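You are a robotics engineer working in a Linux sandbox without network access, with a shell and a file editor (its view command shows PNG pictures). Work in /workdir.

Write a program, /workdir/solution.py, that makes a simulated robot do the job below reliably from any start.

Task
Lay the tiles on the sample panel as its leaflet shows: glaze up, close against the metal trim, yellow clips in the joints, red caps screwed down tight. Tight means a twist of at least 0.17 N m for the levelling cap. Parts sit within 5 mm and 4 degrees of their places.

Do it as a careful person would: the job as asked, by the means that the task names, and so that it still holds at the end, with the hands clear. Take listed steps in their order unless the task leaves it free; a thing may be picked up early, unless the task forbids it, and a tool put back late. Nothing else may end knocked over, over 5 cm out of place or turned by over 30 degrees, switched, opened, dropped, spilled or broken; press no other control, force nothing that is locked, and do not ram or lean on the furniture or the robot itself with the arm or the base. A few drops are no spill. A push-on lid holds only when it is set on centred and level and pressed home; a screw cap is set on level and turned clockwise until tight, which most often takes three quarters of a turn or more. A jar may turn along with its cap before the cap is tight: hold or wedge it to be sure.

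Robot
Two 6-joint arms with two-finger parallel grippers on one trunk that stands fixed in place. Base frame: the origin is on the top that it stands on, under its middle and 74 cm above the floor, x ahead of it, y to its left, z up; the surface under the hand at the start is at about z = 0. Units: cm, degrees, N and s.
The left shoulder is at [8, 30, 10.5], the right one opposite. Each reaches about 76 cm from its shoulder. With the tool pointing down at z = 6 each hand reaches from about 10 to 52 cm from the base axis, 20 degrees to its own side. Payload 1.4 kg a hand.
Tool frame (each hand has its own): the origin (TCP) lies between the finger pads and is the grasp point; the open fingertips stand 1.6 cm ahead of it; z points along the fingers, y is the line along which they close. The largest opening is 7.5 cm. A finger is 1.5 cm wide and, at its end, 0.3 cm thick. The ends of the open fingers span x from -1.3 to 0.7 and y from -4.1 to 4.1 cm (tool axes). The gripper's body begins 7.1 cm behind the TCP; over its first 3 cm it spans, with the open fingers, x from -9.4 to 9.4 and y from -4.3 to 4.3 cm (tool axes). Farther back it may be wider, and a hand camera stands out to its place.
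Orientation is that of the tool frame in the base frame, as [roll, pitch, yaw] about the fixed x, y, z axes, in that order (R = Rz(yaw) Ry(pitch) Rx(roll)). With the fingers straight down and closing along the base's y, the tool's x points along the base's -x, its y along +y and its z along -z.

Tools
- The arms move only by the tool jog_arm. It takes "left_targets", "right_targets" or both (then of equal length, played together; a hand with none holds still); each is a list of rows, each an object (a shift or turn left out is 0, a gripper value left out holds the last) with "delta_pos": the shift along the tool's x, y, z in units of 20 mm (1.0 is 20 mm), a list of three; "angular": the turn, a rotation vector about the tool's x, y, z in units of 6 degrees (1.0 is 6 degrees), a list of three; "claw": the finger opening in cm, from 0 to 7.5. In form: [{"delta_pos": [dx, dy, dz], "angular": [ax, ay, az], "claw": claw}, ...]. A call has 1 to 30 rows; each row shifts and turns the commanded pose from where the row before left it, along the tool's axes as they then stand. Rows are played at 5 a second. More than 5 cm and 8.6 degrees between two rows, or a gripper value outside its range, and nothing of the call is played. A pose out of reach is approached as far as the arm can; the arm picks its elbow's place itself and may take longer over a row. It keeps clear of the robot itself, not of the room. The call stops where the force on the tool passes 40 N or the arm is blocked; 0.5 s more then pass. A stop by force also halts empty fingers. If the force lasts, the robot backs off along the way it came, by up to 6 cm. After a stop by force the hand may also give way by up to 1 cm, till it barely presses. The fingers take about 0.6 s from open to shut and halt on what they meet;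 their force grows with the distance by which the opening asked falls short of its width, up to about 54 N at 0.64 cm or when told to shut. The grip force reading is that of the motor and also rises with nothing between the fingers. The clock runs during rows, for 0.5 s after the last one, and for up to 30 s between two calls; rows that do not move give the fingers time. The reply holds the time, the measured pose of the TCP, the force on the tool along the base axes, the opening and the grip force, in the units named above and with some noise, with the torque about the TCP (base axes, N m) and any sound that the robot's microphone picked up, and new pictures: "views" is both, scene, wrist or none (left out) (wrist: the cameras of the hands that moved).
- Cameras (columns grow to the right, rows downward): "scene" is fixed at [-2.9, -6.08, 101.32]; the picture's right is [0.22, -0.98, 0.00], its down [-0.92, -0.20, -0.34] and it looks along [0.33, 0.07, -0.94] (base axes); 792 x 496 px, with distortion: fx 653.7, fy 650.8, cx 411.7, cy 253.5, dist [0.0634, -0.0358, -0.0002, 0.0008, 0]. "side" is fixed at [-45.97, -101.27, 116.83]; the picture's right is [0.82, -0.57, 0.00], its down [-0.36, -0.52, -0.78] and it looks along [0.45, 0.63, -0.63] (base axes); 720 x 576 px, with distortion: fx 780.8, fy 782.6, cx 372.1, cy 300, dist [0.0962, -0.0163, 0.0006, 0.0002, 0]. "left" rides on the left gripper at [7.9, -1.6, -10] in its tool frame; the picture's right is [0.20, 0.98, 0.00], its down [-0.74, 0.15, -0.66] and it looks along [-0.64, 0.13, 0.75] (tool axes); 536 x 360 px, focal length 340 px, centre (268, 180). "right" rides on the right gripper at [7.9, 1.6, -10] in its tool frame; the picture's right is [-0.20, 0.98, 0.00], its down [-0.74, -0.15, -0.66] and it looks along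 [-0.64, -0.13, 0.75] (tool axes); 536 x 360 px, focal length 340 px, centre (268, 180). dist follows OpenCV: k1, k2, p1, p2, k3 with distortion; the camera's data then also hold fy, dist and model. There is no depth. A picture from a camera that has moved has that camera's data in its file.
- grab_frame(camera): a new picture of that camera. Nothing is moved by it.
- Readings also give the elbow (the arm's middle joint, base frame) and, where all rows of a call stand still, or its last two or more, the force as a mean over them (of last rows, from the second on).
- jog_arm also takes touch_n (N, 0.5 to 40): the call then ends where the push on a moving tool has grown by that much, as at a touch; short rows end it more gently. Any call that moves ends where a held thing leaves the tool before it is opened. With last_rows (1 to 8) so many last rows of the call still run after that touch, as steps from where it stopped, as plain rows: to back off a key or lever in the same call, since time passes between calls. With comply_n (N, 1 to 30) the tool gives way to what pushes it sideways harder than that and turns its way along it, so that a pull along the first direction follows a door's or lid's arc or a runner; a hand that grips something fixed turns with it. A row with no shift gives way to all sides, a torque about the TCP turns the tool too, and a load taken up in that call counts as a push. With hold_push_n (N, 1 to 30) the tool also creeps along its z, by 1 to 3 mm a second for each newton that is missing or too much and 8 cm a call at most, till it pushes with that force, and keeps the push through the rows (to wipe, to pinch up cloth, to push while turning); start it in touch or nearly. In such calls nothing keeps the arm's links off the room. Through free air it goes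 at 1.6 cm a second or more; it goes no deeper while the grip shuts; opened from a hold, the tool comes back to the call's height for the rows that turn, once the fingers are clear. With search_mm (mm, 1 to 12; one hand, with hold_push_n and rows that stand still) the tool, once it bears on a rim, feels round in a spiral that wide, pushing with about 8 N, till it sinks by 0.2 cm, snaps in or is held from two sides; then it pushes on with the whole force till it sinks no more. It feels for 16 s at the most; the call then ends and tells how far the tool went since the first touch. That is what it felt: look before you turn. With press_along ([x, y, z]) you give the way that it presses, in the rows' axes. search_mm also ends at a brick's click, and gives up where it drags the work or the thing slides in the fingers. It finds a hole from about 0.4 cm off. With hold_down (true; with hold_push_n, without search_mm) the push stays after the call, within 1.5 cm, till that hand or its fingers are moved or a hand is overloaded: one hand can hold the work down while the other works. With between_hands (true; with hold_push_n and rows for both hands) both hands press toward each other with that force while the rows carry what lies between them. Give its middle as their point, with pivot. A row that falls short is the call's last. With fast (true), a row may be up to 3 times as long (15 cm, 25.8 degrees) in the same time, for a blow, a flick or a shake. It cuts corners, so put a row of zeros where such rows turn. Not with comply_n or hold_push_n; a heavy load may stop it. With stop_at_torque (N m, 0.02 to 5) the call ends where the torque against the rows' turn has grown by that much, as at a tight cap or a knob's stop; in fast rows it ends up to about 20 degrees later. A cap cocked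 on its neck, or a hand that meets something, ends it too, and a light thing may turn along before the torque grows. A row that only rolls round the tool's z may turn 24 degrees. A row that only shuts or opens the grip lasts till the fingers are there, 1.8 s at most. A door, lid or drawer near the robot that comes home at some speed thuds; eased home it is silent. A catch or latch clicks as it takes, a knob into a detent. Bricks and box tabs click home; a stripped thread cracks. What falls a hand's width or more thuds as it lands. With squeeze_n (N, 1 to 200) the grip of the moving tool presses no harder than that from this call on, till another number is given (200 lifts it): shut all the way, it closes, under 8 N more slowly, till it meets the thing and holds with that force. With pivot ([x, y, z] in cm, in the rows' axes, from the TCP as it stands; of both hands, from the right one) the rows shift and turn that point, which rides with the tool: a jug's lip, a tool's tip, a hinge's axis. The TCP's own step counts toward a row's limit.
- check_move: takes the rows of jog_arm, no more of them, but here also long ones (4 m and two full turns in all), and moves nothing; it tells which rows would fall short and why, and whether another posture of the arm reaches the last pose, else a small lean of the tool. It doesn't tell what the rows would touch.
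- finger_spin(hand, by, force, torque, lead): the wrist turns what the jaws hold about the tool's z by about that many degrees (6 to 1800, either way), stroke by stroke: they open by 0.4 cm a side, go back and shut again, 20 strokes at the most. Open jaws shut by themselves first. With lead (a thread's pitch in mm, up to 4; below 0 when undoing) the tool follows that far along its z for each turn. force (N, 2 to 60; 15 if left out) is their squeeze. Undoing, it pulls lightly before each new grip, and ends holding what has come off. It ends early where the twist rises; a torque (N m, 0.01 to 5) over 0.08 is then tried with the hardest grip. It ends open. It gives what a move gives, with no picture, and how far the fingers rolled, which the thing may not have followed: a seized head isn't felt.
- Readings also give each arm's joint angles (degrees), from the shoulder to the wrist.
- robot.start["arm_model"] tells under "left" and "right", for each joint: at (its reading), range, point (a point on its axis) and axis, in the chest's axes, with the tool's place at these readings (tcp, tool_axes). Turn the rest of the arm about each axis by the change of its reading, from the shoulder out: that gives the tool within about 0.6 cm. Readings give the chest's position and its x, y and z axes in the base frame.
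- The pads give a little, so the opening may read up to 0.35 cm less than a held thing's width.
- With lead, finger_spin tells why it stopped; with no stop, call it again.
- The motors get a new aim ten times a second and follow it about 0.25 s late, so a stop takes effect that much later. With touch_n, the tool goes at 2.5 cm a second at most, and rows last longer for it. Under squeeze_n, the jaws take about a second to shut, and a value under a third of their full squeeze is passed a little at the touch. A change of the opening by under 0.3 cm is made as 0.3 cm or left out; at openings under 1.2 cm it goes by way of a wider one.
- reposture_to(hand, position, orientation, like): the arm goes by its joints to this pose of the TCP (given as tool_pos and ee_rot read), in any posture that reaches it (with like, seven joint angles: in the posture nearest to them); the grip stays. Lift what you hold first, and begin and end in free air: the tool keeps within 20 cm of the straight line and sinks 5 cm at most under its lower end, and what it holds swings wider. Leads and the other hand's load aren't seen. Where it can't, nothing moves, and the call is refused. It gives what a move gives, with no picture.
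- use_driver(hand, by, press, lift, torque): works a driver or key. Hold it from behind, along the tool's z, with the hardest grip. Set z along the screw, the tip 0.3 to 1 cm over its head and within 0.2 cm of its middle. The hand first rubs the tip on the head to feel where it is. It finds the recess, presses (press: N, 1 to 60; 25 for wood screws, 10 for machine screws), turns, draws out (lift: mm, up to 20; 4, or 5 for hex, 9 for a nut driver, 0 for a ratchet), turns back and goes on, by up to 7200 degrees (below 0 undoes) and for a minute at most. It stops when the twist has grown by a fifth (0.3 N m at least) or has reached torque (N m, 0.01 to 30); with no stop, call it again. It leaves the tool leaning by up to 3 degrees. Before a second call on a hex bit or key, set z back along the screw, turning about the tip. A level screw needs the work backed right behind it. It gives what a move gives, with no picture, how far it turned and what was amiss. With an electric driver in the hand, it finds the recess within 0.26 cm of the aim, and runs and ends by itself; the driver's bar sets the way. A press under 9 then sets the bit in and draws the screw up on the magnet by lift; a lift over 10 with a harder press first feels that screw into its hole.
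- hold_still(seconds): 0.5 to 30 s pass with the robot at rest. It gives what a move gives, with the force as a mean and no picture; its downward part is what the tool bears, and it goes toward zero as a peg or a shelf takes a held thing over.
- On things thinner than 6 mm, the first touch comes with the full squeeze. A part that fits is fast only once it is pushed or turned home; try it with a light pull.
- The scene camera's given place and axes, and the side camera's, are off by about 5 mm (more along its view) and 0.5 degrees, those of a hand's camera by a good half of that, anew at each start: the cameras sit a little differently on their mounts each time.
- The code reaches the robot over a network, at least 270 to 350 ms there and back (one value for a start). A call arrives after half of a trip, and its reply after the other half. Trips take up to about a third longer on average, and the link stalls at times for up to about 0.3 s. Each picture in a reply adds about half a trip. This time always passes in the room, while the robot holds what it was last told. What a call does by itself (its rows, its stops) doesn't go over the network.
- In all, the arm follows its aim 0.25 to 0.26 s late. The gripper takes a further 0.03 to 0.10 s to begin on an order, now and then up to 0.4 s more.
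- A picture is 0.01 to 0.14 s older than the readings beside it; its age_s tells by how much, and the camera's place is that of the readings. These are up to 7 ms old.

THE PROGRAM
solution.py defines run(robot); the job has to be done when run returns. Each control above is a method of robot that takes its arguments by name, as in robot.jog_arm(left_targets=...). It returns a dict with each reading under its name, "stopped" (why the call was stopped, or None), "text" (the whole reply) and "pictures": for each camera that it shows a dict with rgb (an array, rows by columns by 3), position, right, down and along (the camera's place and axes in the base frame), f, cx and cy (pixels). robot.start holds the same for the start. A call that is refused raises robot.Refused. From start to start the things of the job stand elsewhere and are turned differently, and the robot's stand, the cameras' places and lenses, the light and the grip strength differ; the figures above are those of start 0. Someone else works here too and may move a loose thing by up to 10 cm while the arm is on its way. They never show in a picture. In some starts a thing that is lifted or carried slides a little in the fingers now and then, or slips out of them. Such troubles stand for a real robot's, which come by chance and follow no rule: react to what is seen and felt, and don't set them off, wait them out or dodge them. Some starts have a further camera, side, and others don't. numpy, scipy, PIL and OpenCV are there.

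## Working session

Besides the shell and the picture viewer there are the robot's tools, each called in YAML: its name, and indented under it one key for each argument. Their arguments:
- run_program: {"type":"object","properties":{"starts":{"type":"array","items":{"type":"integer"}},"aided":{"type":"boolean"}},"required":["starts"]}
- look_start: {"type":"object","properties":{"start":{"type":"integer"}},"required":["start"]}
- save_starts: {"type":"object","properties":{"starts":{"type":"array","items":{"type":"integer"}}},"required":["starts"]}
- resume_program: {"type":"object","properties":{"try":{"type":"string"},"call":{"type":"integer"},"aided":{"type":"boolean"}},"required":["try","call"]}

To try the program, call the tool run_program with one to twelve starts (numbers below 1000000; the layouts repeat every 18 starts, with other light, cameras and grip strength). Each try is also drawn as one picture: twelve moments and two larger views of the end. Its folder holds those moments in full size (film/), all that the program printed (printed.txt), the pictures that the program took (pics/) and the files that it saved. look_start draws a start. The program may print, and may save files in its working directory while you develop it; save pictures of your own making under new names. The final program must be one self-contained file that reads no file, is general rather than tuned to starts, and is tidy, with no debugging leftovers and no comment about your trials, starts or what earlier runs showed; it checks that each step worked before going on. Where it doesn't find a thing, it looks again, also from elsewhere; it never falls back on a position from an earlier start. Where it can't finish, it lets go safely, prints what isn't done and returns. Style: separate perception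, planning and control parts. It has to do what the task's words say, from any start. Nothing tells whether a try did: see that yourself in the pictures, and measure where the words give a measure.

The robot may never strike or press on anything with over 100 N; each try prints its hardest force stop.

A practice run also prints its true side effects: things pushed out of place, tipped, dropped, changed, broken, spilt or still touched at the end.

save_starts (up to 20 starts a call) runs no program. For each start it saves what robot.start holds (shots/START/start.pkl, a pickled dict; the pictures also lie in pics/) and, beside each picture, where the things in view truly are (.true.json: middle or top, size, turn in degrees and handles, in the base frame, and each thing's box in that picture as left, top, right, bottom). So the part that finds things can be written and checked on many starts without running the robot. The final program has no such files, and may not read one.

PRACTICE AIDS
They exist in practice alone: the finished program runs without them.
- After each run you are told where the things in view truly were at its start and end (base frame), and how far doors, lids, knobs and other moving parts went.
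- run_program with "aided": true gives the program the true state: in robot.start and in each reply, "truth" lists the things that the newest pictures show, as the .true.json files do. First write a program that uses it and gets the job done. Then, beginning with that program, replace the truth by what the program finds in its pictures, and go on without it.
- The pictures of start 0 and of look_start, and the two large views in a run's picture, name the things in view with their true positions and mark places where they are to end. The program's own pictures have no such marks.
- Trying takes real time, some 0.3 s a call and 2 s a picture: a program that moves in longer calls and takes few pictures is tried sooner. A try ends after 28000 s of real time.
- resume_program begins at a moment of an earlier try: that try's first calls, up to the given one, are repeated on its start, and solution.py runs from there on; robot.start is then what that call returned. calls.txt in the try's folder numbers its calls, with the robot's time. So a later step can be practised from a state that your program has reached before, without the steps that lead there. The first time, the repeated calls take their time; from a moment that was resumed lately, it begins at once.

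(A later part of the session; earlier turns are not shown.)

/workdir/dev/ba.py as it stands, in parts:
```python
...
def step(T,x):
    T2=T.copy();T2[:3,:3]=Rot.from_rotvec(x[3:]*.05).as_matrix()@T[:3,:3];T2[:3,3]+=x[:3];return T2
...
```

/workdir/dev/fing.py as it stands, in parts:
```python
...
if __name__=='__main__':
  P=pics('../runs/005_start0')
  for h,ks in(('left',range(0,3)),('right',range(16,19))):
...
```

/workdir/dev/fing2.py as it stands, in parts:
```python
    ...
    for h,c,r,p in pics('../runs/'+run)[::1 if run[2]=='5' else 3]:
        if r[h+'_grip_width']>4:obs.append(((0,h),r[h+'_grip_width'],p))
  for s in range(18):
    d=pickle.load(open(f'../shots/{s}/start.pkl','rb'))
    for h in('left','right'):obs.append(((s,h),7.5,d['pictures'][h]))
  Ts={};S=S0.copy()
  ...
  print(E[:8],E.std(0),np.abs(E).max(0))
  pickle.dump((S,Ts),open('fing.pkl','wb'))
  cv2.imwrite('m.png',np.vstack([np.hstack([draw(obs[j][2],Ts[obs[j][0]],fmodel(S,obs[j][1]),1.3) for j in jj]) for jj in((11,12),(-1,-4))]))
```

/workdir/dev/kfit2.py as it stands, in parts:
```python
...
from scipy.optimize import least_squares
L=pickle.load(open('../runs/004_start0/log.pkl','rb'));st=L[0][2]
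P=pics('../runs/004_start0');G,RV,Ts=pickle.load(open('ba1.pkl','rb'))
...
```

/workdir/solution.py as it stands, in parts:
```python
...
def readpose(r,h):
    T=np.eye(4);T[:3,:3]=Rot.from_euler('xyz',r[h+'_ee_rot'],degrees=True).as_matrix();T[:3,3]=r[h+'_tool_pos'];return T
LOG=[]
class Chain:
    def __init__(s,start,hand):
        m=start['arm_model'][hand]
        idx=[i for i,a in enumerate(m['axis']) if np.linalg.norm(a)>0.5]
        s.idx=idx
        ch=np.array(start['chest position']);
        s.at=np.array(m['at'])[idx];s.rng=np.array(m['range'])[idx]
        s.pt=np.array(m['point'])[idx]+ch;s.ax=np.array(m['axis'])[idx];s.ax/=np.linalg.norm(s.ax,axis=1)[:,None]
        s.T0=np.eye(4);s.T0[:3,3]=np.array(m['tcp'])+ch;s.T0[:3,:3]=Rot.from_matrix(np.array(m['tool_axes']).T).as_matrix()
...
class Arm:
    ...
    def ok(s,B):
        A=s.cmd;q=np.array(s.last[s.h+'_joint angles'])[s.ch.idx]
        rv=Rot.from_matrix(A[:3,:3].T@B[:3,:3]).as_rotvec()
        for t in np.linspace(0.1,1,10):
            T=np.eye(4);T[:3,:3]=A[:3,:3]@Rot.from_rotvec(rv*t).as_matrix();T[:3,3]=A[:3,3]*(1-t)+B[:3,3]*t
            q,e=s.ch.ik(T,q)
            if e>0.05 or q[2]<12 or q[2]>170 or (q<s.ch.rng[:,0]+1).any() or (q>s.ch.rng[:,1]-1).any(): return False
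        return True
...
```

View /workdir/dev/m.png

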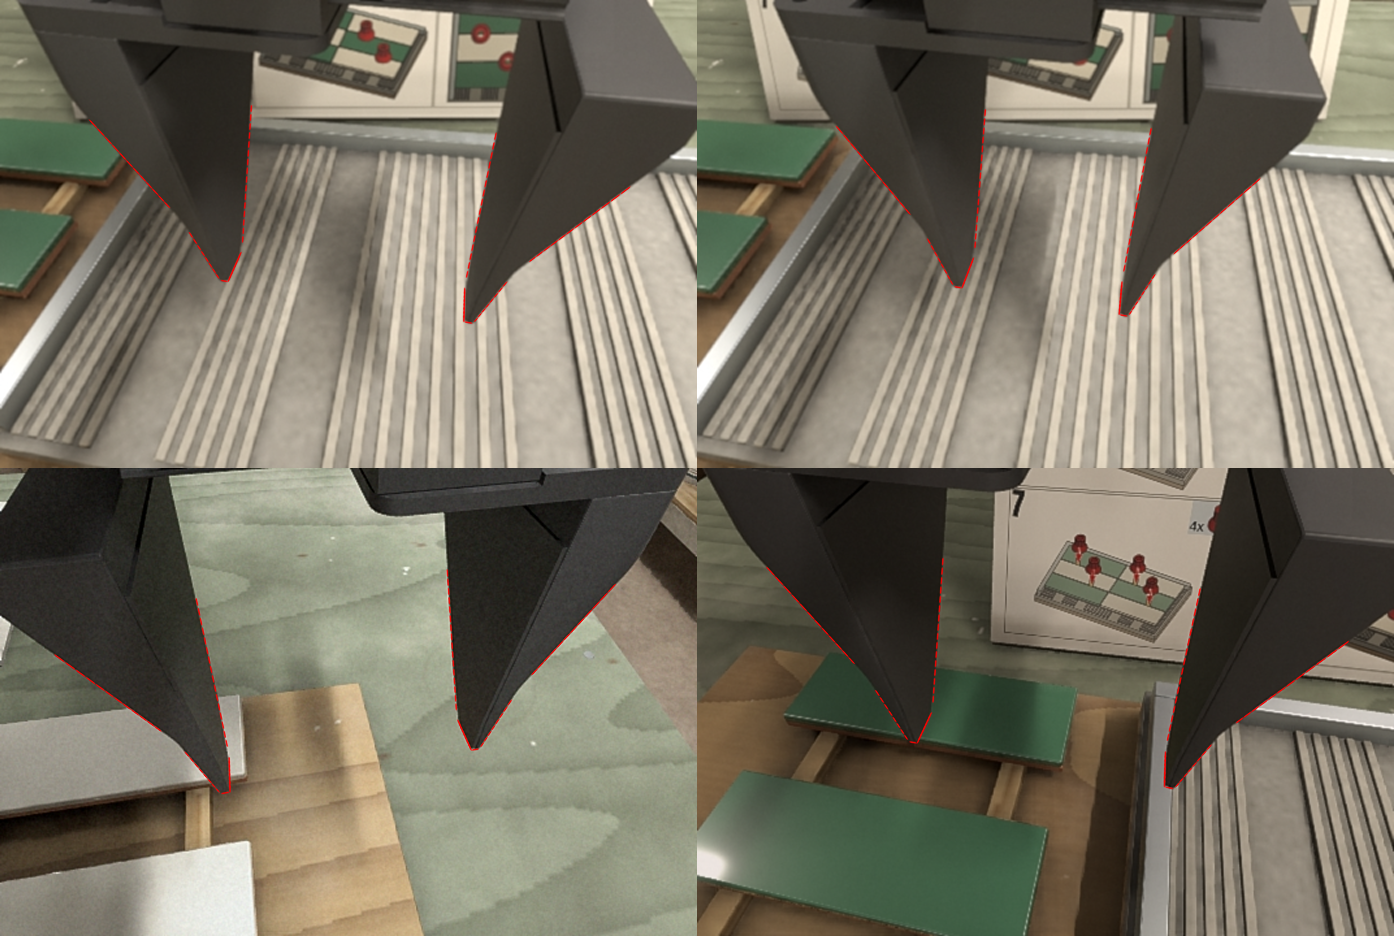

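```bash
cd /workdir
mkdir -p src; cat > src/10_geometry.py <<'E'
"""Lays the tiles, levelling clips and caps on the sample panel as its leaflet shows.

Parts: geometry, the kit, perception, state estimation, planning, control, the job.
Lengths are in cm, and a pose is a 4 x 4 matrix in the base frame.
"""
import itertools

import cv2
import numpy as np

# ======================================================================================
# Geometry
# ======================================================================================

DEG = np.pi / 180
EX, EY, EZ = np.eye(3)
HANDS = ("left", "right")
SIDE = {"left": 1, "right": -1}
inv = np.linalg.inv
norm = np.linalg.norm


def unit(v):
    v = np.asarray(v, float)
    return v / np.maximum(norm(v, axis=-1, keepdims=True), 1e-12)


def rotation(vector):
    return cv2.Rodrigues(np.array(vector, float))[0]


def rotation_vector(matrix):
    skew = 0.5 * (matrix - matrix.T)[[2, 0, 1], [1, 2, 0]]
    sine, cosine = norm(skew), 0.5 * (np.trace(matrix) - 1)
    if cosine < -0.99:
        return cv2.Rodrigues(np.array(matrix, float))[0].ravel()
    return skew * (np.arctan2(sine, cosine) / sine if sine > 1e-12 else 1.0)


def make_pose(position=(0, 0, 0), turn=np.eye(3)):
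    pose = np.eye(4)
    pose[:3, :3], pose[:3, 3] = turn, position
    return pose


def flat_pose(position, yaw=0.0):
    return make_pose(position, rotation(yaw * EZ))


def squared_up(matrix):
    left, _, right = np.linalg.svd(np.asarray(matrix, float))
    return left @ right


def apply(pose, points):
    return np.asarray(points, float) @ pose[:3, :3].T + pose[:3, 3]


def shifted(pose, shift):
    return make_pose(pose[:3, 3] + shift, pose[:3, :3])


def nudged(pose, step):
    """The pose shifted by step[:3] and turned about its own origin by step[3:]."""
    return make_pose(pose[:3, 3] + step[:3], rotation(step[3:]) @ pose[:3, :3])


def step_between(first, second):
    return np.r_[second[:3, 3] - first[:3, 3], rotation_vector(second[:3, :3] @ first[:3, :3].T)]


def yaw_of(pose):
    return np.arctan2(pose[1, 0] - pose[0, 1], pose[0, 0] + pose[1, 1])


def tilt_of(pose):
    return np.arccos(np.clip(pose[2, 2], -1, 1))


def turn_onto(first, second):
    """The shortest rotation that takes one direction to another."""
    axis = np.cross(unit(first), unit(second))
    return rotation(unit(axis) * np.arctan2(norm(axis), unit(first) @ unit(second)))


def spread(shift, turn):
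    """The covariance of a pose from its deviations along and about the three axes."""
    return np.diag(np.r_[np.broadcast_to(shift, 3), np.broadcast_to(turn, 3)] ** 2)


def box(low, high):
    return np.array(list(itertools.product(*zip(low, high))), float)


def ring(radius, height, count=40):
    angles = np.linspace(0, 2 * np.pi, count, endpoint=False)
    return np.c_[radius * np.cos(angles), radius * np.sin(angles), np.full(count, height)]


def along(first, second, count):
    """Points spread along a segment, and its direction at each."""
    first, second = np.array(first, float), np.array(second, float)
    share = (np.arange(count)[:, None] + 0.5) / count
    return first + share * (second - first), np.tile(unit(second - first), (count, 1))


class Chain:
    """The six joints of one arm (angles in radians)."""

    MARGIN = np.array([6, 6, 28, 3, 12, 5]) * DEG

    def __init__(self, start, hand):
        model = start["arm_model"][hand]
        chest = make_pose(start["chest position"], squared_up(np.array(start["chest axes"]).T))
        self.used = [i for i, axis in enumerate(model["axis"]) if norm(axis) > 0.5]
        self.rest = np.array(model["at"])[self.used] * DEG
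        self.low, self.high = (np.array(model["range"])[self.used] * DEG).T
        self.points = apply(chest, np.array(model["point"])[self.used])
        self.axes = unit(np.array(model["axis"])[self.used]) @ chest[:3, :3].T
        self.tool = chest @ make_pose(model["tcp"], squared_up(np.array(model["tool_axes"]).T))
        self.base = self.points[0]

    def forward(self, angles):
        """The tool's pose, and a point on each joint's axis with that axis."""
        turn, shift = np.eye(3), np.zeros(3)
        points, axes = np.empty((6, 3)), np.empty((6, 3))
        for i in range(6):
            points[i], axes[i] = turn @ self.points[i] + shift, turn @ self.axes[i]
            turn = turn @ rotation(self.axes[i] * (angles[i] - self.rest[i]))
            shift = points[i] - turn @ self.points[i]
        return make_pose(shift, turn) @ self.tool, points, axes

    @staticmethod
    def jacobian(pose, points, axes):
        arm = pose[:3, 3] - points
        sweep = axes[:, [1, 2, 0]] * arm[:, [2, 0, 1]] - axes[:, [2, 0, 1]] * arm[:, [1, 2, 0]]
        return np.hstack([sweep, axes]).T

    def seed(self, pose):
        reach, rest = pose[:2, 3] - self.base[:2], self.tool[:2, 3] - self.base[:2]
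        swing = np.arctan2(reach[1], reach[0]) - np.arctan2(rest[1], rest[0])
        roll = yaw_of(pose @ inv(self.tool)) - swing
        angles = self.rest.copy()
        angles[0] += swing * self.axes[0, 2]
        angles[5] += ((roll + np.pi) % (2 * np.pi) - np.pi) * self.axes[5, 2]
        return angles

    def inverse(self, pose, seed=None):
        """Joint angles for a pose with the elbow up, limits aside; None if it is too far."""
        angles = self.seed(pose) if seed is None else np.array(seed)
        weight = np.array([1, 1, 1, 20, 20, 20.0])
        for _ in range(25):
            now, points, axes = self.forward(angles)
            error = step_between(now, pose) * weight
            if norm(error) < 2e-3:
                return angles
            jacobian = self.jacobian(now, points, axes) * weight[:, None]
            change = np.linalg.solve(jacobian.T @ jacobian + 0.3 * np.eye(6), jacobian.T @ error)
            angles = angles + change * min(1, 0.45 / np.abs(change).max())
            angles[2] = max(angles[2], self.low[2] + 0.7 * self.MARGIN[2])
        return None

    def slack(self, angles):
        """How far the joint nearest to its limit is from it."""
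        return np.minimum(angles - self.low - self.MARGIN, self.high - np.minimum(self.MARGIN, 5 * DEG) - angles).min()


E
cat > src/20_kit.py <<'E'
# ======================================================================================
# The kit and the gripper
# ======================================================================================

# The panel's frame: origin under the inner corner of the trim, at the height of the bench,
# x towards the far trim and y towards the left trim.
BOARD_TOP, SLAB_TOP, RIB_TOP, TRIM_TOP = 0.9, 3.19, 3.47, 4.4
PANEL_LOW, PANEL_HIGH = np.array([-18.6, -31.75, BOARD_TOP]), np.array([1.3, 1.25, SLAB_TOP])
PANEL_MIDDLE = np.r_[(PANEL_LOW + PANEL_HIGH)[:2] / 2, RIB_TOP]
BOARD_LOW, BOARD_HIGH = np.array([-27.7, -57.25, 0]), np.array([2.3, 26.75, BOARD_TOP])
TRIMS = (((0, -31.42, SLAB_TOP), (1, 1, TRIM_TOP)), ((-18.07, 0, SLAB_TOP), (1, 1, TRIM_TOP)))
RIB_ENDS, RIB_WIDTH = (-18.07, -0.08), 0.36
RIBS = np.concatenate([np.linspace(*group) for group in (
    (-0.28, -3.09, 5), (-6.08, -9.10, 5), (-12.08, -18.40, 8), (-21.39, -24.40, 5), (-27.40, -31.04, 6))])
LANES = (-4.6, -10.6, -19.9, -25.9)

# Each part's frame has its origin in the middle of its underside, with z up.
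TILE = np.array([5.0, 15.0, 0.85])
RACK_TOP, RACK_OFFSET = 1.75, 27.5
FOOT = np.array([3.6, 2.4, 0.15])
STEM = np.array([0.28, 1.0, 4.0])
CAP_HEIGHT, SKIRT_RADIUS, SKIRT_RIM, NECK_RADIUS, NECK_START, BORE_RADIUS = 3.0, 1.85, 0.3, 1.2, 1.5, 0.6
JOINT, TRIM_GAP = 0.3, 0.1


def standing(size):
    return np.array([-size[0] / 2, -size[1] / 2, 0]), np.array([size[0] / 2, size[1] / 2, size[2]])


CLIP_PIECES = (box(*standing(FOOT)), box(*standing(STEM)))
CAP_PIECES = (np.vstack([ring(SKIRT_RADIUS, 0), ring(SKIRT_RADIUS, SKIRT_RIM), ring(NECK_RADIUS, NECK_START)]),
              np.vstack([ring(NECK_RADIUS, NECK_START), ring(NECK_RADIUS, CAP_HEIGHT)]))

# A finger in the tool's frame, y counted outward from its pad: the corners of its outline
# as the hand's camera sees it, and its sections as (z, least x, thickness).
FINGERTIP = 1.5
FINGER_OUTLINE = np.array([(-3.74, 0.15, -2.13), (-0.62, -0.01, 1.40), (0.65, 0.02, 1.50),
                           (0.65, 0.29, 1.50), (0.66, 0.77, -1.21), (0.64, 2.07, -4.26)])
FINGER_SECTIONS = ((FINGERTIP, -0.62, 0.3), (-1.2, -2.95, 0.8), (-5.0, -6.3, 2.45), (-7.1, -8.0, 2.6))


def finger_pieces(opening):
    """The convex pieces of both fingers."""
    pieces = []
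    for side in (1, -1):
        corners = [np.array([(0.67, 0, z), (0.67, thick, z), (back, min(thick, 0.5), z), (back, 0, z)])
                   for z, back, thick in FINGER_SECTIONS]
        for lower, upper in zip(corners, corners[1:]):
            pieces.append((np.vstack([lower, upper]) + opening / 2 * EY) * (1, side, 1))
    return pieces


E
cat > src/30_vision.py <<'E'
# ======================================================================================
# Perception: pictures, edges and model fits
# ======================================================================================

def sample(image, pixels):
    """The image's values at any array of pixel positions; zero outside of it."""
    flat = pixels.reshape(-1, 2).astype(np.float32) - 0.5
    count = len(flat)
    flat = np.vstack([flat, np.zeros((1000 - count % 1000, 2), np.float32)]).reshape(-1, 1000, 2)
    values = cv2.remap(image, np.clip(flat, -9, 9999), None, cv2.INTER_LINEAR)
    return values.reshape((-1,) + image.shape[2:])[:count].reshape(pixels.shape[:-1] + image.shape[2:])


def ramp(values, low, high):
    return np.clip((values - low) / (high - low), 0, 1).astype(np.float32)


class View:
    """One picture, its camera's pose, and the part of it that the gripper leaves free."""

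    def __init__(self, picture):
        self.rgb = cv2.GaussianBlur(np.asarray(picture["rgb"], np.float32), (0, 0), 0.6)
        self.focal = np.array([picture["f"], picture.get("fy", picture["f"])])
        self.centre = np.array([picture["cx"], picture["cy"]])
        self.distortion = np.array(picture.get("dist", np.zeros(5)), float)
        axes = np.array([picture["right"], picture["down"], picture["along"]])
        self.pose = make_pose(picture["position"], squared_up(axes.T))
        self.free = np.ones(self.rgb.shape[:2], np.float32)
        self.log = np.log(self.rgb + 8)
        self.light = np.log(self.rgb.mean(2) + 8)
        self.channels = {"bright": self.light}

    def channel(self, name):
        """An image that is high where things have that colour."""
        if name not in self.channels:
            red, green, blue = self.log[..., 0], self.log[..., 1], self.log[..., 2]
            if name == "yellow":
                value = ramp(green - blue, 0.55, 1.05) * ramp(red - green, 0.62, 0.45) * ramp(red - green, -0.15, 0)
            elif name == "red":
                value = ramp(red - green, 0.45, 0.85) * ramp(green - blue, 0.55, 0.35)
            else:
                value = ramp(green - red, -0.05, 0.3)
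            self.channels[name] = value
        return self.channels[name]

    def project(self, points):
        local = (np.asarray(points, float) - self.pose[:3, 3]) @ self.pose[:3, :3]
        flat = local[..., :2] / np.maximum(local[..., 2:], 0.05)
        if self.distortion.any():
            square = np.minimum((flat ** 2).sum(-1, keepdims=True), 1.5)
            flat = flat * (1 + self.distortion[0] * square + self.distortion[1] * square ** 2)
        return flat * self.focal + self.centre

    def rays(self, pixels):
        seen = flat = (np.asarray(pixels, float) - self.centre) / self.focal
        for _ in range(4 if self.distortion.any() else 0):
            square = (flat ** 2).sum(-1, keepdims=True)
            flat = seen / (1 + self.distortion[0] * square + self.distortion[1] * square ** 2)
        return np.concatenate([flat, np.ones_like(flat[..., :1])], -1) @ self.pose[:3, :3].T

    def on_level(self, pixels, height):
        """Where the pixels' rays meet a level plane."""
        rays = self.rays(pixels)
        return self.pose[:3, 3] + rays * (height - self.pose[2, 3]) / np.minimum(rays[..., 2:], -1e-3)

    def pixel_grid(self):
        rows, columns = np.indices(self.free.shape)
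        return np.dstack([columns, rows]) + 0.5

    def cover(self, pieces, margin=0):
        """The mask of what these convex pieces cover."""
        mask = np.zeros(self.free.shape, np.uint8)
        for piece in pieces:
            pixels = np.clip(self.project(piece) - 0.5, -3000, 3000)
            cv2.fillConvexPoly(mask, cv2.convexHull(np.round(pixels * 8).astype(np.int32)), 1, shift=3)
        if margin:
            mask = cv2.dilate(mask, cv2.getStructuringElement(cv2.MORPH_ELLIPSE, (2 * margin + 1,) * 2))
        return mask > 0

    def mask_gripper(self, tool, opening):
        self.free[self.cover([apply(tool, piece) for piece in finger_pieces(opening)], 3)] = 0
        rays = self.rays(self.pixel_grid()) @ tool[:3, :3]
        self.free[np.arctan2(-rays[..., 0], rays[..., 2]) > 58 * DEG] = 0

    def shows(self, points):
        return sample(self.free, self.project(points)) > 0.99


def hidden(eye, points, boxes):
    """Which points lie behind or in one of the boxes, each a pose with two corners."""
    behind = np.zeros(len(points), bool)
    for pose, low, high in boxes:
        back = inv(pose)
        start = apply(back, eye)
        way = apply(back, points) - start
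        way[np.abs(way) < 1e-9] = 1e-9
        first, second = (np.asarray(low) - start) / way, (np.asarray(high) - start) / way
        enter, leave = np.minimum(first, second).max(1), np.maximum(first, second).min(1)
        behind |= (enter < leave) & (enter < 0.998) & (leave > 0)
    return behind


def outline(view, pose, pieces, spacing=4.0):
    """Points on the outline of a body made of convex pieces, with the body to their left."""
    pixels = [view.project(apply(pose, piece)) for piece in pieces]
    hulls = [cv2.convexHull(p.astype(np.float32), clockwise=True, returnPoints=False).ravel() for p in pixels]
    points, directions = [], []
    for i, (piece, seen, hull) in enumerate(zip(pieces, pixels, hulls)):
        following = np.roll(hull, -1)
        ends = np.r_[0, np.cumsum(norm(seen[following] - seen[hull], axis=1))]
        marks = np.arange(spacing / 2, ends[-1], max(spacing, ends[-1] / 200))
        side = np.searchsorted(ends, marks) - 1
        share = ((marks - ends[side]) / (ends[side + 1] - ends[side]))[:, None]
        first, second = piece[hull[side]], piece[following[side]]
        here = first + share * (second - first)
        keep = np.ones(len(here), bool)
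        for j, (other, other_hull) in enumerate(zip(pixels, hulls)):
            if j != i:
                corners = other[other_hull]
                way = unit(np.roll(corners, -1, 0) - corners)
                offsets = view.project(apply(pose, here))[:, None] - corners
                keep &= (offsets[..., 0] * way[:, 1] - offsets[..., 1] * way[:, 0]).min(1) < -2
        points.append(here[keep])
        directions.append(unit(second - first)[keep])
    return np.vstack(points), np.vstack(directions)


def find_edges(view, points, directions, cue, reach):
    """Seeks an edge across each point, within reach pixels. The cue's channel rises to the
    left of the direction; "any" takes every change of colour. Gives which points could be
    looked at, which of them have an edge, the edges' pixels, and their normals."""
    pixels = view.project(points)
    tangent = unit(view.project(points + 0.01 * directions) - pixels)
    normal = np.c_[tangent[:, 1], -tangent[:, 0]]
    offsets = np.arange(-np.ceil(reach) - 1.5, np.ceil(reach) + 1.6, 0.5)
    grid = (pixels[:, None, None] + offsets[:, None, None] * normal[:, None, None]
            + np.array([-1.2, 0, 1.2])[:, None] * tangent[:, None, None])
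    free = (sample(view.free, grid) > 0.99).all(2)
    free = free[:, 2:] & free[:, :-2]
    offsets = offsets[1:-1]
    looked = free[:, np.abs(offsets) <= 1.5].all(1)
    colours = sample(view.rgb, grid).mean(2)
    change = norm(colours[:, 2:] - colours[:, :-2], axis=2)
    if cue == "any":
        strength, least = change / (colours[:, 1:-1].mean(2) + 8), 0.035
    else:
        profile = sample(view.channel(cue), grid).mean(2)
        strength, least = profile[:, 2:] - profile[:, :-2], 0.018 if cue == "bright" else 0.08
    strength = strength * free
    rows, last = np.arange(len(points)), len(offsets) - 2
    best = np.clip((strength * np.exp(-0.5 * (offsets / reach) ** 2)).argmax(1), 1, last)
    found = looked & (strength[rows, best] > least)
    if cue == "bright":
        change = np.diff(colours.mean(2), axis=1)
        change = change[:, 1:] + change[:, :-1]
    for _ in range(3):
        before, here, after = (change[rows, best + k] for k in (-1, 0, 1))
        best = np.clip(best + (after > np.maximum(here, before)) - (before > np.maximum(here, after)), 1, last)
    before, here, after = (change[rows, best + k] for k in (-1, 0, 1))
    found &= (here >= before) & (here >= after) & free[rows, best]
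    distance = offsets[best] + np.clip(0.25 * (before - after) / np.minimum(before - 2 * here + after, -1e-9), -1, 1)
    return looked, found, pixels + distance[:, None] * normal, normal


class Fit:
    """A fitted pose with its covariance, and how many of the edges looked for agree with it."""

    def __init__(self, pose, covariance, agreed, looked):
        self.pose, self.covariance, self.agreed, self.looked = pose, covariance, agreed, looked
        self.share = agreed / max(looked, 1)


def fit_edges(views, edges, prior, covariance, blockers=(), start=None, reaches=(6, 4, 3, 2, 2), noise=1.0):
    """Fits a body's pose to the views. edges(view, pose) lists its (points, directions, cue)."""
    pose = prior if start is None else start
    stiffness = information = inv(covariance)
    agreed = looked = 0
    for reach in reaches:
        matches, looked = [], 0
        for view in views:
            for points, directions, cue in edges(view, pose):
                placed = apply(pose, points)
                keep = view.shows(placed) & ~hidden(view.pose[:3, 3], placed, blockers)
                if keep.any():
                    seen, found, pixels, normals = find_edges(
                        view, placed[keep], directions[keep] @ pose[:3, :3].T, cue, reach)
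                    matches.append((view, points[keep][found], pixels[found], normals[found]))
                    looked += seen.sum()
        for _ in range(3):
            information, pull, agreed = stiffness.copy(), stiffness @ step_between(pose, prior), 0
            for view, points, pixels, normals in matches:
                placed = apply(pose, points)
                here = view.project(placed)
                errors = ((pixels - here) * normals).sum(1)
                slope = np.stack([((view.project(placed + 1e-3 * axis) - here) * normals).sum(1) / 1e-3
                                  for axis in np.eye(3)], 1)
                jacobian = np.hstack([slope, np.cross(placed - pose[:3, 3], slope)])
                weights = 1 / (1 + (errors / (0.35 * reach)) ** 2) ** 1.5 / noise ** 2
                information += jacobian.T @ (jacobian * weights[:, None])
                pull += jacobian.T @ (weights * errors)
                agreed += (np.abs(errors) < 0.9).sum()
            pose = nudged(pose, np.linalg.solve(information, pull))
    return Fit(pose, inv(information), int(agreed), int(looked))


def joined(segments):
    points, directions = zip(*(along(*segment) for segment in segments))
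    return np.vstack(points), np.vstack(directions)


def circle_edge(radius, height, count):
    points = ring(radius, height, count)
    return points, unit(np.cross(EZ, points * (1, 1, 0)))


def rib_segments():
    half = RIB_WIDTH / 2
    for y in RIBS:
        yield (-17.9, y - half, RIB_TOP), (-0.5, y - half, RIB_TOP), 14
        yield (-0.5, y + half, RIB_TOP), (-17.9, y + half, RIB_TOP), 14
        yield (RIB_ENDS[0], y + 0.1, RIB_TOP), (RIB_ENDS[0], y - 0.1, RIB_TOP), 1
        yield (RIB_ENDS[1], y - 0.1, RIB_TOP), (RIB_ENDS[1], y + 0.1, RIB_TOP), 1


RIB_EDGES = joined(rib_segments())
RIM_EDGES = joined([
    ((0, -0.5, TRIM_TOP), (0, -31, TRIM_TOP), 40), ((1, 0.5, TRIM_TOP), (1, -31, TRIM_TOP), 40),
    ((-0.5, 0, TRIM_TOP), (-17.6, 0, TRIM_TOP), 25), ((0.5, 1, TRIM_TOP), (-17.6, 1, TRIM_TOP), 25),
    ((PANEL_LOW[0], 0.5, SLAB_TOP), (PANEL_LOW[0], -31.3, SLAB_TOP), 40),
    ((-18.2, PANEL_LOW[1], SLAB_TOP), (0.5, PANEL_LOW[1], SLAB_TOP), 25),
    ((-18.07, 0.2, TRIM_TOP), (-18.07, 0.8, TRIM_TOP), 2), ((0.2, -31.42, TRIM_TOP), (0.8, -31.42, TRIM_TOP), 2)])


def panel_edges(view, pose):
    points, directions = RIB_EDGES
    placed = apply(pose, points)
    pixels = view.project(placed)
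    tangent = unit(view.project(placed + 0.01 * directions @ pose[:3, :3].T) - pixels)
    across = view.project(placed + RIB_WIDTH * np.cross(EZ, directions) @ pose[:3, :3].T) - pixels
    wide = np.abs(across[:, 0] * tangent[:, 1] - across[:, 1] * tangent[:, 0]) > 2.8
    return [(points[wide], directions[wide], "bright"), (*RIM_EDGES, "any")]


def clip_edges(view, pose):
    return [(*outline(view, pose, CLIP_PIECES, 3.0), "yellow")]


def cap_edges(view, pose):
    edges = [(*outline(view, pose, CAP_PIECES, 3.0), "red")]
    if unit(view.pose[:3, 3] - apply(pose, CAP_HEIGHT * EZ)) @ pose[:3, 2] > 0.35:
        points, directions = circle_edge(BORE_RADIUS, CAP_HEIGHT, 20)
        edges.append((points, -directions, "bright"))
    return edges


def finger_edges(opening):
    segments = []
    for side in (1, -1):
        corners = (FINGER_OUTLINE + opening / 2 * EY) * (1, side, 1)
        for first, second, count, trim in zip(corners, corners[1:], (16, 6, 1, 10, 12), (0.08, 0.15, 0.3, 0.1, 0.1)):
            ends = first + trim * (second - first), second + trim * (first - second)
            segments.append((*ends[::side], count))
    return joined(segments)


E
cat > dev/lib.py <<'E'
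import glob,pickle,json,os
for _f in sorted(glob.glob('/workdir/src/*.py')): exec(compile(open(_f).read(),_f,'exec'))
np.set_printoptions(precision=2,suppress=True,linewidth=200)
def pics(run):
    L=pickle.load(open(run+'/log.pkl','rb'))
    return L[0][2],[(h,c,r,r['pictures'][h]) for h,c,r in L if h!='start' and h in r.get('pictures',{})]
def overlay(view,items,sc=2,crop=None,flip=True):
    im=cv2.resize(np.clip(view.rgb[...,::-1],0,255).astype(np.uint8),None,fx=sc,fy=sc,interpolation=cv2.INTER_CUBIC)
    im[cv2.resize(view.free,None,fx=sc,fy=sc)<.5,0]+=40
    for edges,pose in items:
        for P,D,cue in edges(view,pose):
            for a in view.project(apply(pose,P)):
                if np.abs(a).max()<2000:cv2.circle(im,tuple(((a*sc-.5)*16).astype(int)),12,(255,255,0),-1,cv2.LINE_AA,4)
    if crop is not None:
        c=view.project(crop[0])*sc;im=cv2.getRectSubPix(im,(int(crop[1]*sc),int(crop[1]*sc)),(float(c[0]),float(c[1])))
    return np.ascontiguousarray(im[::-1,::-1]) if flip else im
def tiled(ims,cols,f='/workdir/dev/m.png'):
    ims=list(ims)
    while len(ims)%cols: ims.append(np.zeros_like(ims[0]))
    cv2.imwrite(f,np.vstack([np.hstack(ims[i:i+cols]) for i in range(0,len(ims),cols)]))
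E
cat > dev/shape.py <<'E'
from lib import *
import lib
from scipy.optimize import least_squares
from scipy.spatial.transform import Rotation as Rot
st,P=pics('../runs/005_start0');S,Ms=pickle.load(open('fing.pkl','rb'))
def rp(r,h):return make_pose(r[h+'_tool_pos'],Rot.from_euler('xyz',r[h+'_ee_rot'],degrees=True).as_matrix())
K={'left':([0.25,-0.17,-0.01,2.03,1.35,-1.76],[0,.21,.14,.88,.68,.51],[.88,-.24,-.04]),'right':([.06,-.27,.04,-2.31,-.03,-.36],[0,-.03,.24,.63,.92,.46],[-.88,.25,0])}
V=[];panel=flat_pose([47.2,24.8,0])
for h,c,r,p in P:
    ch=Chain(st,h);q=np.array(r[h+'_joint angles'])[ch.used]*DEG;F,Pt,A=ch.forward(q);com=apply(F,[-3,0,-10]);tau=(np.cross(com-Pt,-EZ)*A).sum(1)
    T=shifted(ch.forward(q+DEG*(K[h][0]+np.array(K[h][1])*(tau-[0,35,24,0,0,0])/10))[0],K[h][2])
    v=View(p);v.pose=T@Ms[0,h];v.mask_gripper(T,r[h+'_grip_width'])
    f=fit_edges([v],panel_edges,panel@make_pose(),spread(.3,.4*DEG))
    print(len(V),h,f.agreed,f.looked,apply(f.pose@inv(panel),T[:3,3])-T[:3,3])
    if f.share>.6:v.pose=panel@inv(f.pose)@v.pose
    V.append(v)
def shape(views,build,edges,g0,poses,names):
    g=np.array(g0,float)
    for rng in(8,6,4,3,2,2):
        ms=[]
        for a,v in enumerate(views):
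            build(g);poses[a]=fit_edges([v],edges,poses[a],spread(.5,3*DEG),reaches=(rng,)).pose
        # coordinate search on agreement
        def cost(g):
            build(g);c=0
            for a,v in enumerate(views):
                for Pp,D,cue in edges(v,poses[a]):
                    X=apply(poses[a],Pp);l,f,px,n=find_edges(v,X,D@poses[a][:3,:3].T,cue,rng);e=((px-v.project(X))*n).sum(1)[f];c+=np.minimum(e**2,rng).mean()*min(1,len(e)/40) if len(e) else 0
            return c
        for j in range(len(g)):
            if names[j][0]=='!':continue
            ds=np.linspace(-1,1,7)*.02*rng;cs=[cost(g+d*np.eye(len(g))[j]) for d in ds];a,b,c=np.polyfit(ds,cs,2)
            g[j]+=np.clip(-b/2/a,ds[0],ds[-1]) if a>0 else ds[np.argmin(cs)]
        print(dict(zip(names,np.round(g,3).tolist())),cost(g))
    build(g)
def bclip(g):lib.CLIP_PIECES=(box(*standing(g[:3])),box(*standing(g[3:])))
def bcap(g):
    H,R,rim,r,ns,b,r2=g;lib.CAP_PIECES=(np.vstack([ring(R,0),ring(R,rim),ring(r,ns)]),np.vstack([ring(r,ns),ring(r2,H)]));lib.BORE_RADIUS=b;lib.CAP_HEIGHT=H
vs=[V[i] for i in range(7,16)];ps=[flat_pose([24.2,22.5,.9],62*DEG) for v in vs]
shape(vs,bclip,clip_edges,[3.6,2.4,.15,.28,1,4],ps,['!L','W','ft','st','sw','H'])
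ims=[overlay(v,[(clip_edges,p)],3,(apply(p,2*EZ),120)) for v,p in zip(vs,ps)][1:]
print(np.array([np.r_[p[:3,3],yaw_of(p)/DEG,tilt_of(p)/DEG] for p in ps]))
vs=[V[i] for i in range(21,27)];ps=[flat_pose([23,-8.5,.9]) for v in vs]
shape(vs,bcap,cap_edges,[3,1.85,.3,1.2,1.5,.6,1.2],ps,['H','!R','rim','r','ns','bore','r2'])
print(np.array([np.r_[p[:3,3],tilt_of(p)/DEG] for p in ps]))
tiled(ims[:6]+[overlay(v,[(cap_edges,p)],3,(apply(p,1.5*EZ),120)) for v,p in zip(vs,ps)],4)
E
cd dev; time python3 shape.py
```

```text
0 left 568 580 [-0.1  -0.07  0.2 ]
1 left 558 567 [-0.07 -0.04  0.21]
2 left 542 553 [-0.09 -0.04  0.25]
3 left 579 592 [-0.04  0.02  0.25]
4 left 622 636 [-0.08 -0.02  0.25]
5 left 150 153 [-0.32 -0.1   0.14]
6 left 43 46 [-0.13  0.12  0.01]
7 left 336 339 [0.   0.14 0.26]
8 left 191 194 [-0.04 -0.01  0.25]
9 left 374 414 [-0.13  0.06  0.21]
10 left 163 166 [-0.06  0.13  0.22]
11 left 84 206 [ 0.24 -0.39 -0.31]
12 left 157 205 [0.02 0.16 0.18]
13 left 159 171 [-0.07  0.03  0.15]
14 left 110 110 [-0.06  0.04  0.16]
15 left 126 126 [-0.1   0.01  0.24]
16 right 519 536 [-0.12  0.09  0.08]
17 right 480 504 [-0.1   0.06  0.06]
18 right 446 469 [-0.06  0.08  0.12]
19 right 469 491 [-0.06  0.07  0.08]
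20 right 491 516 [-0.07  0.06  0.04]
21 right 268 269 [-0.11  0.08  0.04]
22 right 138 142 [-0.15  0.13 -0.01]
23 right 258 283 [ 0.05 -0.04 -0.19]
24 right 113 118 [ 0.02  0.09 -0.13]
25 right 149 157 [-0.07  0.04  0.08]
26 right 103 103 [0.03 0.09 0.19]
27 right 81 121 [ 0.2   0.48 -0.21]
28 right 167 181 [-0.23  0.08 -0.15]
29 right 59 62 [-0.01 -0.22  0.03]
30 right 76 79 [-0.03 -0.26  0.03]
{'!L': 3.6, 'W': 2.388, 'ft': 0.153, 'st': 0.232, 'sw': 0.995, 'H': 4.025} 3.8794538242289662
{'!L': 3.6, 'W': 2.382, 'ft': 0.155, 'st': 0.209, 'sw': 0.983, 'H': 4.029} 2.84217003476867
{'!L': 3.6, 'W': 2.382, 'ft': 0.153, 'st': 0.2, 'sw': 0.983, 'H': 4.027} 2.2647308277358045
{'!L': 3.6, 'W': 2.381, 'ft': 0.152, 'st': 0.199, 'sw': 0.986, 'H': 4.025} 1.8431767430772108
{'!L': 3.6, 'W': 2.381, 'ft': 0.153, 'st': 0.203, 'sw': 0.991, 'H': 4.016} 1.3249014728538993
{'!L': 3.6, 'W': 2.377, 'ft': 0.152, 'st': 0.202, 'sw': 0.993, 'H': 4.012} 1.2488854943012604
[[24.37 22.58  0.87 61.85  2.19]
 [24.48 22.59  0.81 61.97  0.45]
 [24.68 22.63  0.81 61.37  0.6 ]
 [24.39 22.54  1.   62.03  2.56]
 [24.31 22.53  1.44 61.14  2.88]
 [24.4  22.04  0.55 61.19  3.03]
 [24.36 22.56  1.03 62.08  2.77]
 [24.34 22.73  0.86 61.68  0.81]
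 [24.46 22.63  0.81 61.89  0.83]]
{'H': 3.005, '!R': 1.85, 'rim': 0.296, 'r': 1.36, 'ns': 1.417, 'bore': 0.61, 'r2': 1.195} 2.965715464301933
{'H': 3.006, '!R': 1.85, 'rim': 0.278, 'r': 1.41, 'ns': 1.313, 'bore': 0.612, 'r2': 1.196} 2.132161290012875
{'H': 3.006, '!R': 1.85, 'rim': 0.261, 'r': 1.49, 'ns': 1.31, 'bore': 0.612, 'r2': 1.198} 1.5632563141110052
{'H': 3.006, '!R': 1.85, 'rim': 0.229, 'r': 1.55, 'ns': 1.325, 'bore': 0.612, 'r2': 1.199} 1.4350722089728314
{'H': 3.004, '!R': 1.85, 'rim': 0.268, 'r': 1.59, 'ns': 1.308, 'bore': 0.611, 'r2': 1.201} 0.9959713941985278
{'H': 3.004, '!R': 1.85, 'rim': 0.276, 'r': 1.63, 'ns': 1.324, 'bore': 0.612, 'r2': 1.2} 0.8963239240421852
[[22.96 -8.46  1.64  0.49]
 [22.98 -8.51  1.36  0.88]
 [22.94 -8.44  1.16  0.75]
 [22.92 -8.42  1.42  0.78]
 [23.1  -8.56  1.34  1.46]
 [23.05 -8.52  1.53  0.69]]
real	0m5.927s
user	0m5.679s
sys	0m0.390s
```

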